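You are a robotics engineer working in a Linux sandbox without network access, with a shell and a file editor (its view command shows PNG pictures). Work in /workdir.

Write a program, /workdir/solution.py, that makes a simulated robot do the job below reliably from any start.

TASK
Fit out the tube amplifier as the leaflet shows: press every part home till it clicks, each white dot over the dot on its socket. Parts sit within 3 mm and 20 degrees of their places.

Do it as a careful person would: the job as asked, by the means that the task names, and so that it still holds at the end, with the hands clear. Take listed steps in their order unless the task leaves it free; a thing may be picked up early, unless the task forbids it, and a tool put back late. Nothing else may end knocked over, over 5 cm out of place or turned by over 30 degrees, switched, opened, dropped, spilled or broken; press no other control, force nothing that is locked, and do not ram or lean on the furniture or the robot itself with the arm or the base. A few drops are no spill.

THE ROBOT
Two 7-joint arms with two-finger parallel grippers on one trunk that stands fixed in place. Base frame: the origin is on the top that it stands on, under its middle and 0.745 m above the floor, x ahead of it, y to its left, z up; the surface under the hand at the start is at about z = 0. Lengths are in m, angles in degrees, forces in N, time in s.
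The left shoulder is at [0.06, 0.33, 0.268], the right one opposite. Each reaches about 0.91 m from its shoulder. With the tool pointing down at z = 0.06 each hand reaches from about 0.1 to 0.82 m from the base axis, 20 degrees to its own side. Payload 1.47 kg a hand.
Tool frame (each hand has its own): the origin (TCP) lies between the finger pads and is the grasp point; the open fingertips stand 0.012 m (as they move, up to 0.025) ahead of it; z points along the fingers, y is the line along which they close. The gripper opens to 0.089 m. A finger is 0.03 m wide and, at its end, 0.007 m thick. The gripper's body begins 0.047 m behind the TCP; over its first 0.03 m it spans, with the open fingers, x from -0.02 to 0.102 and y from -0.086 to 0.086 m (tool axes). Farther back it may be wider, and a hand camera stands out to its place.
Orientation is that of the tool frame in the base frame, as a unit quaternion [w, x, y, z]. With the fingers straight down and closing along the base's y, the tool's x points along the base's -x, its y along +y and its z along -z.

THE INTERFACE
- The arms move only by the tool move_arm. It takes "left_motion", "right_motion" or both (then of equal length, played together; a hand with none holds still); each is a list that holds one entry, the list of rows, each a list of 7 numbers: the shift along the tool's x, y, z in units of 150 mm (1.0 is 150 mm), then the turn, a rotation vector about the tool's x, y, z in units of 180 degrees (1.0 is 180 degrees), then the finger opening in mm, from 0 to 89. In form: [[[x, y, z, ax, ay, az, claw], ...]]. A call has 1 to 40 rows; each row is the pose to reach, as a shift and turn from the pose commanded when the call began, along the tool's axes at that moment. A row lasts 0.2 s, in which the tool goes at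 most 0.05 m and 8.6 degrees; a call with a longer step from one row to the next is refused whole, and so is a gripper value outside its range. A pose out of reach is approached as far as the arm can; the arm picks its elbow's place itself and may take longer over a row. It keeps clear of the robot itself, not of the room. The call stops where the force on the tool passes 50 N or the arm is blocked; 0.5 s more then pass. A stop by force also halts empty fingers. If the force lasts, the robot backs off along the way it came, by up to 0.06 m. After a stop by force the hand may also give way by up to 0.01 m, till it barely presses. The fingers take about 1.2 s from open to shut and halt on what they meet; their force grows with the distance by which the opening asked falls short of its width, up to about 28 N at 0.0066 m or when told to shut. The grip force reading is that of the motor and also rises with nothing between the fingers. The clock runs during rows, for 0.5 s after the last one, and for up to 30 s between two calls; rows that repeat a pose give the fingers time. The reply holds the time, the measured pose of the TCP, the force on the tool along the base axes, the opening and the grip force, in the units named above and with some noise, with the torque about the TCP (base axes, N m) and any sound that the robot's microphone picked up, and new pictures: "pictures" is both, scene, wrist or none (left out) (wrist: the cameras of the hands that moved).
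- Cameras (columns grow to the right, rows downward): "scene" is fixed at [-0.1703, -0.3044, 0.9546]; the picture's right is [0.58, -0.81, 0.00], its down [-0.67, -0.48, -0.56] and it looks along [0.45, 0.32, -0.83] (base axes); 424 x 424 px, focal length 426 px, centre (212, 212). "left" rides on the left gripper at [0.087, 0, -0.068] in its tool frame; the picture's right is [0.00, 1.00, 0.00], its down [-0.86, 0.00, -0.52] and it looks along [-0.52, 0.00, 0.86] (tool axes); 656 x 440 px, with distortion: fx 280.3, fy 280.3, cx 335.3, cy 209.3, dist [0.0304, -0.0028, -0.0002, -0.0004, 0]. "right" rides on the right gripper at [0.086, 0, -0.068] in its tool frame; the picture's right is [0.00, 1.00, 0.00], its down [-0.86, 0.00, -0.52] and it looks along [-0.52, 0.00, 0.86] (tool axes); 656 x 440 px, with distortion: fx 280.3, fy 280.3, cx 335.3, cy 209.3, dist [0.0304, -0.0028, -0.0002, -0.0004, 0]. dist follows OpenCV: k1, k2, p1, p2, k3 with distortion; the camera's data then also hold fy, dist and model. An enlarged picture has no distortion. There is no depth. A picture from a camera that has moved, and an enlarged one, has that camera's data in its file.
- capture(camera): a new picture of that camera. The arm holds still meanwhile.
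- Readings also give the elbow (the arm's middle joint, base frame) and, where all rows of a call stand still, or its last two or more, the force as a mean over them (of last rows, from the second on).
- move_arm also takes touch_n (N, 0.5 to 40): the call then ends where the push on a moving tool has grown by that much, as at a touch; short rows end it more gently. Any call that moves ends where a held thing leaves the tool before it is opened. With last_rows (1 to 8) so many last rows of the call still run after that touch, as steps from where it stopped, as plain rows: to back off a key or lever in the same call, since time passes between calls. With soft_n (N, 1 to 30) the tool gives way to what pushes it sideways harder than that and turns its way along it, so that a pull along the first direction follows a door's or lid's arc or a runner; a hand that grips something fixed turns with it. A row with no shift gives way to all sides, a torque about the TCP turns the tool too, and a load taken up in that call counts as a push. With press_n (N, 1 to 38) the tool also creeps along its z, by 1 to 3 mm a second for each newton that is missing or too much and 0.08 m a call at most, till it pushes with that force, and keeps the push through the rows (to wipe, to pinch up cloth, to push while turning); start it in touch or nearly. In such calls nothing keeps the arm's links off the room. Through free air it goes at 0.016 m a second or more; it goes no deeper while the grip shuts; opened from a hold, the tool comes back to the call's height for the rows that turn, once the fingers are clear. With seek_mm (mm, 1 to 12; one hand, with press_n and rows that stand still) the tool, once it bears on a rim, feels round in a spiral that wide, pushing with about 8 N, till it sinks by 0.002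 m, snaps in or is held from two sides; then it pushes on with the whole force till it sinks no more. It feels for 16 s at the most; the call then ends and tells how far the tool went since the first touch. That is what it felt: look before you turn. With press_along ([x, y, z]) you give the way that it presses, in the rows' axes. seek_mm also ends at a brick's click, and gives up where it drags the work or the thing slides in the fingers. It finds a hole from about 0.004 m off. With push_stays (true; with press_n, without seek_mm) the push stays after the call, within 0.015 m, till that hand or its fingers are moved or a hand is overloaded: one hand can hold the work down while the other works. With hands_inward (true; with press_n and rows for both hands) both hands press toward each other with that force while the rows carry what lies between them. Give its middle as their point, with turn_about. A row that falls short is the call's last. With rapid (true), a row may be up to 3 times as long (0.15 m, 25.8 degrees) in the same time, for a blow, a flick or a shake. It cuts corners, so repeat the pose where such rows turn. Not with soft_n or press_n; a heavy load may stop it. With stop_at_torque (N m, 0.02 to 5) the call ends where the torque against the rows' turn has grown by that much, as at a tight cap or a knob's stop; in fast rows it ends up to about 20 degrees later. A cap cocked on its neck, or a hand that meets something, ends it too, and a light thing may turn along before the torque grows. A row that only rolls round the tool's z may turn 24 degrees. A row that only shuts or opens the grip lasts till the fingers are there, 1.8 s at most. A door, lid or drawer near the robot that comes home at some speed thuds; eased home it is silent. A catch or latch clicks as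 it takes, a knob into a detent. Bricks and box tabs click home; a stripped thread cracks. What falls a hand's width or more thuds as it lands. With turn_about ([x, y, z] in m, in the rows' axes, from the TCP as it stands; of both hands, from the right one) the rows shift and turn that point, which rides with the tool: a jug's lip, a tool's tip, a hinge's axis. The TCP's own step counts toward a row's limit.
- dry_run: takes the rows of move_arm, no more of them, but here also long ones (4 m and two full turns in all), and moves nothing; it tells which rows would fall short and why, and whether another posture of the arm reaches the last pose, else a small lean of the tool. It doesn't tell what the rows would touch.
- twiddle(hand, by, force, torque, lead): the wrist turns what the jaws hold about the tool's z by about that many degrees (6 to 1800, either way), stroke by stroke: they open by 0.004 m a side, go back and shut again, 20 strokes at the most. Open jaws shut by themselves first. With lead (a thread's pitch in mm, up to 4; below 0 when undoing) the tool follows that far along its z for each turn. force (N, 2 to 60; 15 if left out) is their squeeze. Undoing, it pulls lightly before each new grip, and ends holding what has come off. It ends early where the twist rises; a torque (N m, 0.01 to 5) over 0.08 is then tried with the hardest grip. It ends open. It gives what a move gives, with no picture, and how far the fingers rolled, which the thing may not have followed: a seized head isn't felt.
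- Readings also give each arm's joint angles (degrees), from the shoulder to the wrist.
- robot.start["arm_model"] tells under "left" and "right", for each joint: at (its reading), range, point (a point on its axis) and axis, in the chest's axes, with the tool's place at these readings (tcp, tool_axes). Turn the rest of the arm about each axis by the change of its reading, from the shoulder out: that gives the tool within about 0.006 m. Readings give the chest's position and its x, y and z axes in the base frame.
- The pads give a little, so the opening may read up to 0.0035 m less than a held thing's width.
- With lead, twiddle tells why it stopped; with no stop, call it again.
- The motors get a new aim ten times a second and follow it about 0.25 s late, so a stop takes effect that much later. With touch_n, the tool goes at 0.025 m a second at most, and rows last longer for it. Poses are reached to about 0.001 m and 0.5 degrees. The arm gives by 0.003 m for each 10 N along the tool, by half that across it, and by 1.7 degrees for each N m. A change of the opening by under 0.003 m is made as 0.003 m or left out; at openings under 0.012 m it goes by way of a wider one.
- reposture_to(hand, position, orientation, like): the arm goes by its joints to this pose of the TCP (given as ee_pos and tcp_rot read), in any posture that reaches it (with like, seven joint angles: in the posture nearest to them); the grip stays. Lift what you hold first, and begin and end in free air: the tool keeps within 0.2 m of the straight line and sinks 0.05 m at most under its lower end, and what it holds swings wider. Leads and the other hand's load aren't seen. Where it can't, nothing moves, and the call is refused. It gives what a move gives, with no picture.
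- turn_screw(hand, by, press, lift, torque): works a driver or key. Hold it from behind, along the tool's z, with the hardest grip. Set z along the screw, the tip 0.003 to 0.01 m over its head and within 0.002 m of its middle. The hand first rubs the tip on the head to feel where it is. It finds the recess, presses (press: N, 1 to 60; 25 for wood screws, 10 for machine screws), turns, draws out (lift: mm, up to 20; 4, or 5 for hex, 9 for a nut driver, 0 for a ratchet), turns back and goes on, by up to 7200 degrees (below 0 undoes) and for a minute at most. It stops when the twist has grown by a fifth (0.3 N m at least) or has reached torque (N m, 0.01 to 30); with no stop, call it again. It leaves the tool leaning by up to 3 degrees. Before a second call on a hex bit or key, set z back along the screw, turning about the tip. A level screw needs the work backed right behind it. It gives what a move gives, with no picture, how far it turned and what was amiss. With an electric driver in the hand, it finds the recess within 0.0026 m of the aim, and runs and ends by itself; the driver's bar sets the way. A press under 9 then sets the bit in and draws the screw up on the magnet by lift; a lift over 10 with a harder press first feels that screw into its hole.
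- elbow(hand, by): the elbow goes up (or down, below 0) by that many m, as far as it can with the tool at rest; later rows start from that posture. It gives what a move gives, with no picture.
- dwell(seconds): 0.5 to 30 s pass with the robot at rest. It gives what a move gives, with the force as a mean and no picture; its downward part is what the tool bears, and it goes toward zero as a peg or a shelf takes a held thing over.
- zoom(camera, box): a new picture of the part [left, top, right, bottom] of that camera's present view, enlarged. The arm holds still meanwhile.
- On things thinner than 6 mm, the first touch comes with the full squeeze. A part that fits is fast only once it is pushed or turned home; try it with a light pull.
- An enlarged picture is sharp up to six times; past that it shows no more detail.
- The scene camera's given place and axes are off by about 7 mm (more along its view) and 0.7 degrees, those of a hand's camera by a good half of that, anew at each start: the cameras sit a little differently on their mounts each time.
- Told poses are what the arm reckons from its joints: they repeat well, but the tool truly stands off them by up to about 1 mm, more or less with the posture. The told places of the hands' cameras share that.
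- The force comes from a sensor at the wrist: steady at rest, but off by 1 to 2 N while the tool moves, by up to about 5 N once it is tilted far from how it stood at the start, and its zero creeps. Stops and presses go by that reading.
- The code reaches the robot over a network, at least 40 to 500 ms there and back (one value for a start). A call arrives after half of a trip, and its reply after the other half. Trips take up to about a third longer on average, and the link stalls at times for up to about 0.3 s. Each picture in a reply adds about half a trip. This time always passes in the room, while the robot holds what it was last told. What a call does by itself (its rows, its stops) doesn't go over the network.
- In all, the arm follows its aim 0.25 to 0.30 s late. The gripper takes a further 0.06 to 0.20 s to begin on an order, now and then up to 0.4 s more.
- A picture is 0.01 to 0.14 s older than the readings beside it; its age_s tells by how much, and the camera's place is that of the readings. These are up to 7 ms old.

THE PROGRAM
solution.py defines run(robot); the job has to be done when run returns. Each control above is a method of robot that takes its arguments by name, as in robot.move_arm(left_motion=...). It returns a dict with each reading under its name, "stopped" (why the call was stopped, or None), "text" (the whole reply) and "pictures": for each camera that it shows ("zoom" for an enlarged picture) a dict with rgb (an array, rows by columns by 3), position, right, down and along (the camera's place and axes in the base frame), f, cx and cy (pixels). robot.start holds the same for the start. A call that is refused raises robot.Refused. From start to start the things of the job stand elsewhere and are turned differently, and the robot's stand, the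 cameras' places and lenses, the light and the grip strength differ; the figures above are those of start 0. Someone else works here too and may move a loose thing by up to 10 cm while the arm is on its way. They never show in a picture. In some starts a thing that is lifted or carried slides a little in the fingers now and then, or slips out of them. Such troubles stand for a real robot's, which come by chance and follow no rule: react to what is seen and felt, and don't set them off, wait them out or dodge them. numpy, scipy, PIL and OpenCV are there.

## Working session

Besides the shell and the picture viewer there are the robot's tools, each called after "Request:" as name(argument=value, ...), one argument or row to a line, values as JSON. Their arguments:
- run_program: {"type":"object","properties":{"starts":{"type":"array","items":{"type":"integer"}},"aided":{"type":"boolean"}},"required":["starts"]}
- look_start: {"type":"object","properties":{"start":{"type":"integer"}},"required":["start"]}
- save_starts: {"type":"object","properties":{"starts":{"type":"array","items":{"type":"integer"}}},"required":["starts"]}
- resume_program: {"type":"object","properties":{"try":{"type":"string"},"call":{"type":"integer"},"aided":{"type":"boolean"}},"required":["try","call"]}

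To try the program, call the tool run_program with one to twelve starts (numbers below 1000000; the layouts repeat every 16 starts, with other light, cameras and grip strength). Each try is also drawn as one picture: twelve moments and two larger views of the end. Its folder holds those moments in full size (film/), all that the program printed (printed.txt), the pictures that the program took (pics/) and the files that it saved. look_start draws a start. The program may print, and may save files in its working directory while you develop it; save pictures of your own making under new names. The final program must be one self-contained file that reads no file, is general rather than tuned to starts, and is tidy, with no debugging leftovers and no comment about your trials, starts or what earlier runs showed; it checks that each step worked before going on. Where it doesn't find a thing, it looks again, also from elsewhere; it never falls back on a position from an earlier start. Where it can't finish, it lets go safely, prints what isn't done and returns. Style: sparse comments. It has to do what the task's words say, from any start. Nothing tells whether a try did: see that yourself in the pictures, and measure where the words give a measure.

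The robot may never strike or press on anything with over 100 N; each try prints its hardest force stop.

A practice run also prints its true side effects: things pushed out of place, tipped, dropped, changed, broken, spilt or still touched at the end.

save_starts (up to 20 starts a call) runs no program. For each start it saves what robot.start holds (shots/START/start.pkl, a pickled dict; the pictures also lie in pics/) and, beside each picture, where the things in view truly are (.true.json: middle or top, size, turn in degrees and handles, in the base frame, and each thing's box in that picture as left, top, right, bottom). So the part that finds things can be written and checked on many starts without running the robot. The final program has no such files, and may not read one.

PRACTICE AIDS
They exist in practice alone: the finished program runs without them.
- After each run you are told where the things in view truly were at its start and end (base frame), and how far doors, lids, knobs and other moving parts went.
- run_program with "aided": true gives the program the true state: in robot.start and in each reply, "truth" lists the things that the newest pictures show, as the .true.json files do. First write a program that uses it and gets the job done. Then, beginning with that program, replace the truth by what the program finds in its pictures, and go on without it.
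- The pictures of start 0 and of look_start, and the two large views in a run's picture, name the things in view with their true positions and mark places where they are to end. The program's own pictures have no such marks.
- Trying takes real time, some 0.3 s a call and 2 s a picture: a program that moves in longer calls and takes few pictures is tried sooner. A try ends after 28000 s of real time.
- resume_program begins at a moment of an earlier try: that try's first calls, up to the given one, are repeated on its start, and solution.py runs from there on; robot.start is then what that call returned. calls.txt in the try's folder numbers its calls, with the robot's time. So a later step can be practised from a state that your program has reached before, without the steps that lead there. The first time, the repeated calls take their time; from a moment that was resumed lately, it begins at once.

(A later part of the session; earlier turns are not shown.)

```bash
cd /workdir; tail -3 tmp/net6.log; ps aux | grep -E "train|python" | head; ls; ls tmp | head -50
```

```text
21000 [0.5117 0.1127 0.1079 0.0713] 3705
21500 [0.5153 0.1133 0.1064 0.0682] 3783
22000 [0.5123 0.1119 0.1077 0.0702] 3854
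agent     2465  0.0  0.0   4320  2620 ?        S    03:16   0:00 grep -E train|python
__pycache__
bg.py
build.py
dev.py
ds
ed.py
exp
fake.py
inhand.py
label0.py
label1.py
lg.sh
lib.py
mkds.py
mont.py
pack.py
pics
raster.py
refine.py
runs
rv.py
shots
solution.py
sprites.py
src
start0
tmp
train.py
vw.py
T0.pkl
T1.pkl
T10.pkl
T11.pkl
T12.pkl
T13.pkl
T14.pkl
T15.pkl
T2.pkl
T3.pkl
T4.pkl
T5.pkl
T6.pkl
T7.pkl
T8.pkl
T9.pkl
a.py
a.txt
acts.py
add.py
b.txt
ba.py
ba2.py
calib.pkl
carve.py
evf.py
evs.py
extra.py
fix.py
fix2.py
grip.py
harness_old.py
lab0.pkl
lab1.pkl
lab10.pkl
lab11.pkl
lab12.pkl
lab13.pkl
lab14.pkl
lab15.pkl
lab2.pkl
lab3.pkl
lab4.pkl
lab5.pkl
lab6.pkl
lab7.pkl
lab8.pkl
lab9.pkl
layouts.txt
m.png
```

```bash
cd /workdir; cat src/a_base.py src/b_arm.py
```

```text
"""Fit out the tube amplifier: find the parts, stand them up between the two hands, press them home."""
import base64
import contextlib
import copy
import functools
import itertools
import lzma
import re
from dataclasses import dataclass, field, replace

import cv2
import numpy as np
from scipy.linalg import block_diag
from scipy.spatial import ConvexHull
from scipy.spatial.transform import Rotation

X, Y, Z = np.eye(3)
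DOWN = np.diag([-1.0, 1.0, -1.0])
OPEN = 0.089


class Setback(Exception):
    """A step did not work out; the caller looks again and retries."""


class Moved(Setback):
    """Things are no longer where they were seen; the whole table has to be looked over."""


def unit(v):
    v = np.asarray(v, float)
    return v / max(np.linalg.norm(v), 1e-12)


def cross(a, b):
    return np.array([a[1] * b[2] - a[2] * b[1], a[2] * b[0] - a[0] * b[2], a[0] * b[1] - a[1] * b[0]])


def rodrigues(w):
    return cv2.Rodrigues(np.asarray(w, float))[0]


def rotvec(R):
    return Rotation.from_matrix(R).as_rotvec()


def turn(axis, degrees):
    return rodrigues(unit(axis) * np.radians(degrees))


def wrap(degrees):
    return (degrees + 180.0) % 360.0 - 180.0


def heading(v):
    return float(np.degrees(np.arctan2(v[1], v[0])))


def level(degrees):
    return np.array([np.cos(np.radians(degrees)), np.sin(np.radians(degrees)), 0.0])


def angle(a, b):
    return float(np.degrees(np.arccos(np.clip(unit(a) @ unit(b), -1, 1))))


def swing(a, b):
    """Rotation vector of the shortest turn from direction a to direction b."""
    return unit(cross(a, b)) * np.radians(angle(a, b))


def frame(z, x):
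    z = unit(z)
    x = unit(x - (x @ z) * z)
    return np.column_stack([x, cross(z, x), z])


def pointing_down(camera_side):
    return frame(-Z, level(camera_side))


@dataclass
class Pose:
    p: np.ndarray = field(default_factory=lambda: np.zeros(3))
    R: np.ndarray = field(default_factory=lambda: np.eye(3))

    def __matmul__(self, other):
        return Pose(self.p + self.R @ other.p, self.R @ other.R)

    def inverse(self):
        return Pose(-self.R.T @ self.p, self.R.T)

    def apply(self, points):
        return np.asarray(points) @ self.R.T + self.p

    def local(self, points):
        return (np.asarray(points) - self.p) @ self.R

    def shifted(self, by):
        return Pose(self.p + by, self.R)

    def advanced(self, by):
        return self.shifted(by * self.axis)

    def rolled(self, degrees):
        return Pose(self.p, self.R @ turn(Z, degrees))

    def gap(self, other):
        return np.linalg.norm(self.p - other.p), np.degrees(np.linalg.norm(rotvec(self.R.T @ other.R)))

    def kinship(self, poses, distance, degrees):
        """About how many of the poses are much like this one."""
        return sum(np.exp(-(off / distance) ** 2 - (turned / degrees) ** 2) for off, turned in map(self.gap, poses))

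    @property
    def axis(self):
        return self.R[:, 2]


# ---------------------------------------------------------------- arms

class Chain:
    """Kinematics of one arm."""

    def __init__(self, model, chest):
        self.chest = chest
        self.at = np.radians(model["at"])
        self.low, self.high = np.radians(model["range"]).T
        self.points = np.array(model["point"])
        self.axes = np.array([unit(a) for a in model["axis"]])
        self.tool = Pose(np.array(model["tcp"]), np.array(model["tool_axes"]).T)
        self.shoulder = chest.apply(self.points[0])

    def forward(self, q):
        R, p = self.chest.R, self.chest.p
        points, axes = np.empty((7, 3)), np.empty((7, 3))
        for i in range(7):
            points[i], axes[i] = R @ self.points[i] + p, R @ self.axes[i]
            R = R @ rodrigues(self.axes[i] * (q[i] - self.at[i]))
            p = points[i] - R @ self.points[i]
        return Pose(p, R) @ self.tool, points, axes

    def converge(self, q, goal, locked=None):
        """The joint angles near q that put the tool at the goal, or None."""
        for _ in range(25):
            tool, points, axes = self.forward(q)
            error = np.r_[goal.p - tool.p, 0.25 * cv2.Rodrigues(goal.R @ tool.R.T)[0].ravel()]
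            if np.abs(error).max() < 0.001:
                return q
            J = np.vstack([np.cross(axes, tool.p - points).T, 0.25 * axes.T]) * (np.arange(7) != locked)
            move = J.T @ np.linalg.solve(J @ J.T + 1e-4 * np.eye(6), error)
            q = q + move * min(1.0, 0.4 / max(np.abs(move).max(), 1e-9))
        return None

    def solve(self, goal):
        """The posture that has the elbow on top, or as near that as the wrist's range allows."""
        q = np.radians([heading(goal.p - 0.25 * goal.axis - self.shoulder) * self.axes[0, 2], -10, 0, 100, 0, 90, 0])
        tool, _, axes = self.forward(q)
        q[6] = np.radians(heading(tool.R.T @ goal.R[:, 0])) * (axes[6] @ tool.axis)
        q = self.converge(q, goal, locked=2)
        if q is None:
            return None
        wrist = wrap(np.degrees(q[6]))
        q[6] = np.radians(np.clip(wrist, -168, 168))
        return q if abs(wrist) <= 168 else self.converge(q, goal, locked=6)

    def follow(self, q, poses):
        """The posture at the end of a short path that starts from q."""
        for pose in poses:
            q = None if q is None else self.converge(q, pose)
        return q

    def strain(self, q):
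        """Grows as a joint nears its end, the elbow straightens or it swings aside."""
        if q is None:
            return np.inf
        room = np.degrees(np.minimum(q - self.low, self.high - q))
        room[3] = min(room[3] * 2, np.degrees(q[3]) - 20)
        cost = np.sum(np.clip(1 - room / 20, 0, None) ** 2) + q[2] ** 2 + (max(0, 70 - np.degrees(q[3])) / 25) ** 2
        return float(cost) if room.min() > 2 else np.inf


def between(a, b, stride=0.04, twist=8.0):
    """Evenly spaced poses that lead from a to b."""
    step = rotvec(a.R.T @ b.R)
    count = int(np.ceil(max(np.linalg.norm(b.p - a.p) / stride, np.degrees(np.linalg.norm(step)) / twist, 1)))
    return [Pose(a.p + t * (b.p - a.p), a.R @ rodrigues(t * step)) for t in np.arange(1, count + 1) / count]


class View:
    """An undistorted picture with its camera."""

    def __init__(self, picture, hand=None, tool=None):
        self.hand, self.tool = hand, tool
        self.rgb = np.ascontiguousarray(picture["rgb"][:, :, :3])
        self.f = float(picture["f"])
        self.centre = np.array([picture["cx"], picture["cy"]], float) - 0.5
        if "dist" in picture:
            K = np.array([[self.f, 0, self.centre[0]], [0, picture.get("fy", self.f), self.centre[1]], [0, 0, 1]])
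            plain = K.copy()
            plain[1, 1] = self.f
            maps = cv2.initUndistortRectifyMap(K, np.asarray(picture["dist"], float), None, plain,
                                               self.rgb.shape[1::-1], cv2.CV_32FC1)
            self.rgb = cv2.remap(self.rgb, *maps, cv2.INTER_CUBIC, borderMode=cv2.BORDER_REPLICATE)
        self.told = Pose(np.array(picture["position"], float),
                         frame(np.array(picture["along"]), np.array(picture["right"])))
        self.pose = self.told
        self.size = np.array(self.rgb.shape[1::-1])

    def project(self, points):
        c = self.pose.local(points)
        return self.centre + self.f * c[..., :2] / np.maximum(c[..., 2:], 1e-3)

    def rays(self, pixels):
        d = (np.asarray(pixels, float) - self.centre) / self.f
        return np.concatenate([d, np.ones(d.shape[:-1] + (1,))], -1) @ self.pose.R.T

    def within(self, frame_):
        """The same picture with its camera given in another frame."""
        view = copy.copy(self)
        view.pose = frame_.inverse() @ self.pose
        return view

    def inside(self, pixels, margin=0):
        return np.all((pixels >= margin) & (pixels <= self.size - 1 - margin), -1)


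class Hand:
    """One arm with its gripper and camera."""

    def __init__(self, robot, name):
        start = robot.start
        self.robot, self.name = robot, name
        self.side = 1 if name == "left" else -1
        self.chain = Chain(start["arm_model"][name],
                           Pose(np.array(start["chest position"]), np.array(start["chest axes"]).T))
        self.base = self.chain.shoulder * [1, 1, 0]
        self.asked, self.snapped, self.balked = OPEN, False, []
        self.read(start)
        self.aim = self.tool
        self.mount = self.tool.inverse() @ View(start["pictures"][name]).told
        self.trim = Pose()
        self.held = self.grip = None
        self.sure = False

    def read(self, reply):
        w, x, y, z = reply[self.name + "_tcp_rot"]
        self.tool = Pose(np.array(reply[self.name + "_ee_pos"], float), Rotation.from_quat([x, y, z, w]).as_matrix())
        self.q = np.radians(reply[self.name + "_joint angles"])
        self.force = np.array(reply[self.name + "_contact_force"], float)
        self.width = float(reply[self.name + "_grip_width"])
        self.listen(reply)

    def listen(self, reply):
        for sound in re.findall("snap|click|pop", " ".join(re.findall("heard:.*", reply["text"]))):
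            self.snapped = sound != "pop"

    def arrive(self, reply, goal):
        """Take in the reply to a move and tell whether the goal was reached."""
        self.read(reply)
        (off, turned), load = self.tool.gap(goal), np.linalg.norm(self.force)
        arrived = not reply["stopped"] and off < 0.012 + 0.001 * load and turned < 3 + 0.1 * load
        self.aim = goal if arrived else self.tool
        if self.held and ("left the tool" in str(reply["stopped"]) or abs(self.width - self.grip.width) > 0.002):
            self.check_hold()
        return arrived

    def check_hold(self):
        held, self.held = self.held, None
        self.jaws(0)
        if self.width < 0.004:
            raise Moved(f"the {held.kind.name} slipped out of the fingers")
        self.held, self.grip.width = held, self.width

    def move(self, goal, opening=None, stride=0.03, **options):
        """One straight move; tells whether it got to the goal."""
        poses = between(self.aim, goal, max(stride, self.aim.gap(goal)[0] / 38))
        steps = [self.aim.inverse() @ pose for pose in poses + [goal] * (len(poses) > 1)]
        self.asked = self.asked if opening is None else float(np.clip(opening, 0, OPEN))
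        rows = [[*map(float, step.p / 0.15), *map(float, rotvec(step.R) / np.pi), 1000 * self.asked] for step in steps]
        return self.arrive(self.robot.move_arm(**{self.name + "_motion": [rows]}, **options), goal)

    def go(self, goal, opening=None):
        if not self.move(goal, opening) or self.tool.gap(goal)[0] > 0.004:
            self.aim = self.tool
            raise Setback(f"the {self.name} hand stopped short")

    def feel(self, goal, force, stride=0.002):
        """Move straight to the goal or till the push grows by force; tells whether something was met."""
        return not self.move(goal, stride=stride, touch_n=force)

    def bear(self, goal):
        """Creep down to the goal or till a snap, and give the push after each step.

        The arm yields sideways under load, so each step also steers it back over the goal."""
        rest, lead, push = self.force[2], np.zeros(3), 0.0
        for _ in range(40):
            miss = (goal.p - self.tool.p) * [1, 1, 0]
            lead += 0.3 * miss * (push > 3)
            righted = rodrigues(0.7 * rotvec(goal.R @ self.tool.R.T)) @ self.aim.R
            moved = self.move(Pose(self.aim.p + 0.6 * miss + lead - Z * 0.002, righted))
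            push = self.force[2] - rest
            yield push
            if self.snapped or not moved or self.tool.p[2] < goal.p[2]:
                return

    def jaws(self, opening):
        self.move(self.aim, opening)

    def let_go(self, play, away):
        self.held = None
        self.jaws(self.width + play)
        self.move(self.aim.shifted(away), stride=0.015)

    def swing_to(self, goal, posture):
        """Go by the joints; tells whether the robot accepted the way."""
        x, y, z, w = Rotation.from_matrix(goal.R).as_quat().tolist()
        try:
            reply = self.robot.reposture_to(hand=self.name, position=goal.p.tolist(), orientation=[w, x, y, z],
                                            like=np.degrees(posture).tolist())
        except self.robot.Refused:
            return False
        if not self.arrive(reply, goal):
            raise Setback(f"the {self.name} hand stopped on its way")
        return True

    def roll_to(self, wrist):
        """Turn the last joint alone to that angle."""
        posture = np.r_[self.q[:6], np.radians(wrist)]
        tool, _, axes = self.chain.forward(self.q)
        if not self.swing_to(self.aim.rolled((wrist - np.degrees(self.q[6])) * (axes[6] @ tool.axis)), posture):
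            raise Setback(f"the {self.name} hand cannot roll here")

    def crowding(self, pose):
        """The cost of having the wrist or the camera near the other arm's shoulder."""
        spine = pose.apply([[0, 0, -0.06], [0, 0, -0.18], [0, 0, -0.3], [0.065, 0, -0.08]])
        room = np.linalg.norm((spine - self.base * [1, -1, 1])[:, :2], axis=1).min()
        return 5 * (max(0, 0.21 - room) / 0.08) ** 2 if room > 0.12 else np.inf

    def effort(self, *poses):
        """The cost of going to the first pose and on through the others."""
        q = self.chain.solve(poses[0])
        if q is None:
            return np.inf
        return np.abs(q - self.q).max() / 8 + max(self.chain.strain(self.chain.follow(q, [pose])) + self.crowding(pose)
                                                  + 3 * pose.kinship(self.balked, 0.05, 15) for pose in poses)

    def stretch(self, point):
        """The cost of working at that point from above; 8 where the hand cannot."""
        way = (point - self.base)[:2]
        pose = Pose(point, pointing_down(heading(point - self.base * [1, -1, 1])))
        strain = self.chain.strain(self.chain.solve(Pose(point, pointing_down(heading(way)))))
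        return min(8.0, strain + self.crowding(pose) + 2 * max(0, np.linalg.norm(way) - 0.45))

    def camera_at(self, eye, target, side):
        """Tool pose that puts the camera at eye, on the given side of the tool, with target clear of the fingers."""
        sight = frame(target - eye, cross(Z, -level(side)))
        return Pose(np.asarray(eye, float), sight @ turn(X, -12)) @ self.mount.inverse()

    def capture(self):
        reply = self.robot.capture(camera=self.name)
        self.listen(reply)
        view = View(reply["pictures"][self.name], self.name, self.tool)
        view.pose = view.told @ self.trim
        return study(view)
```

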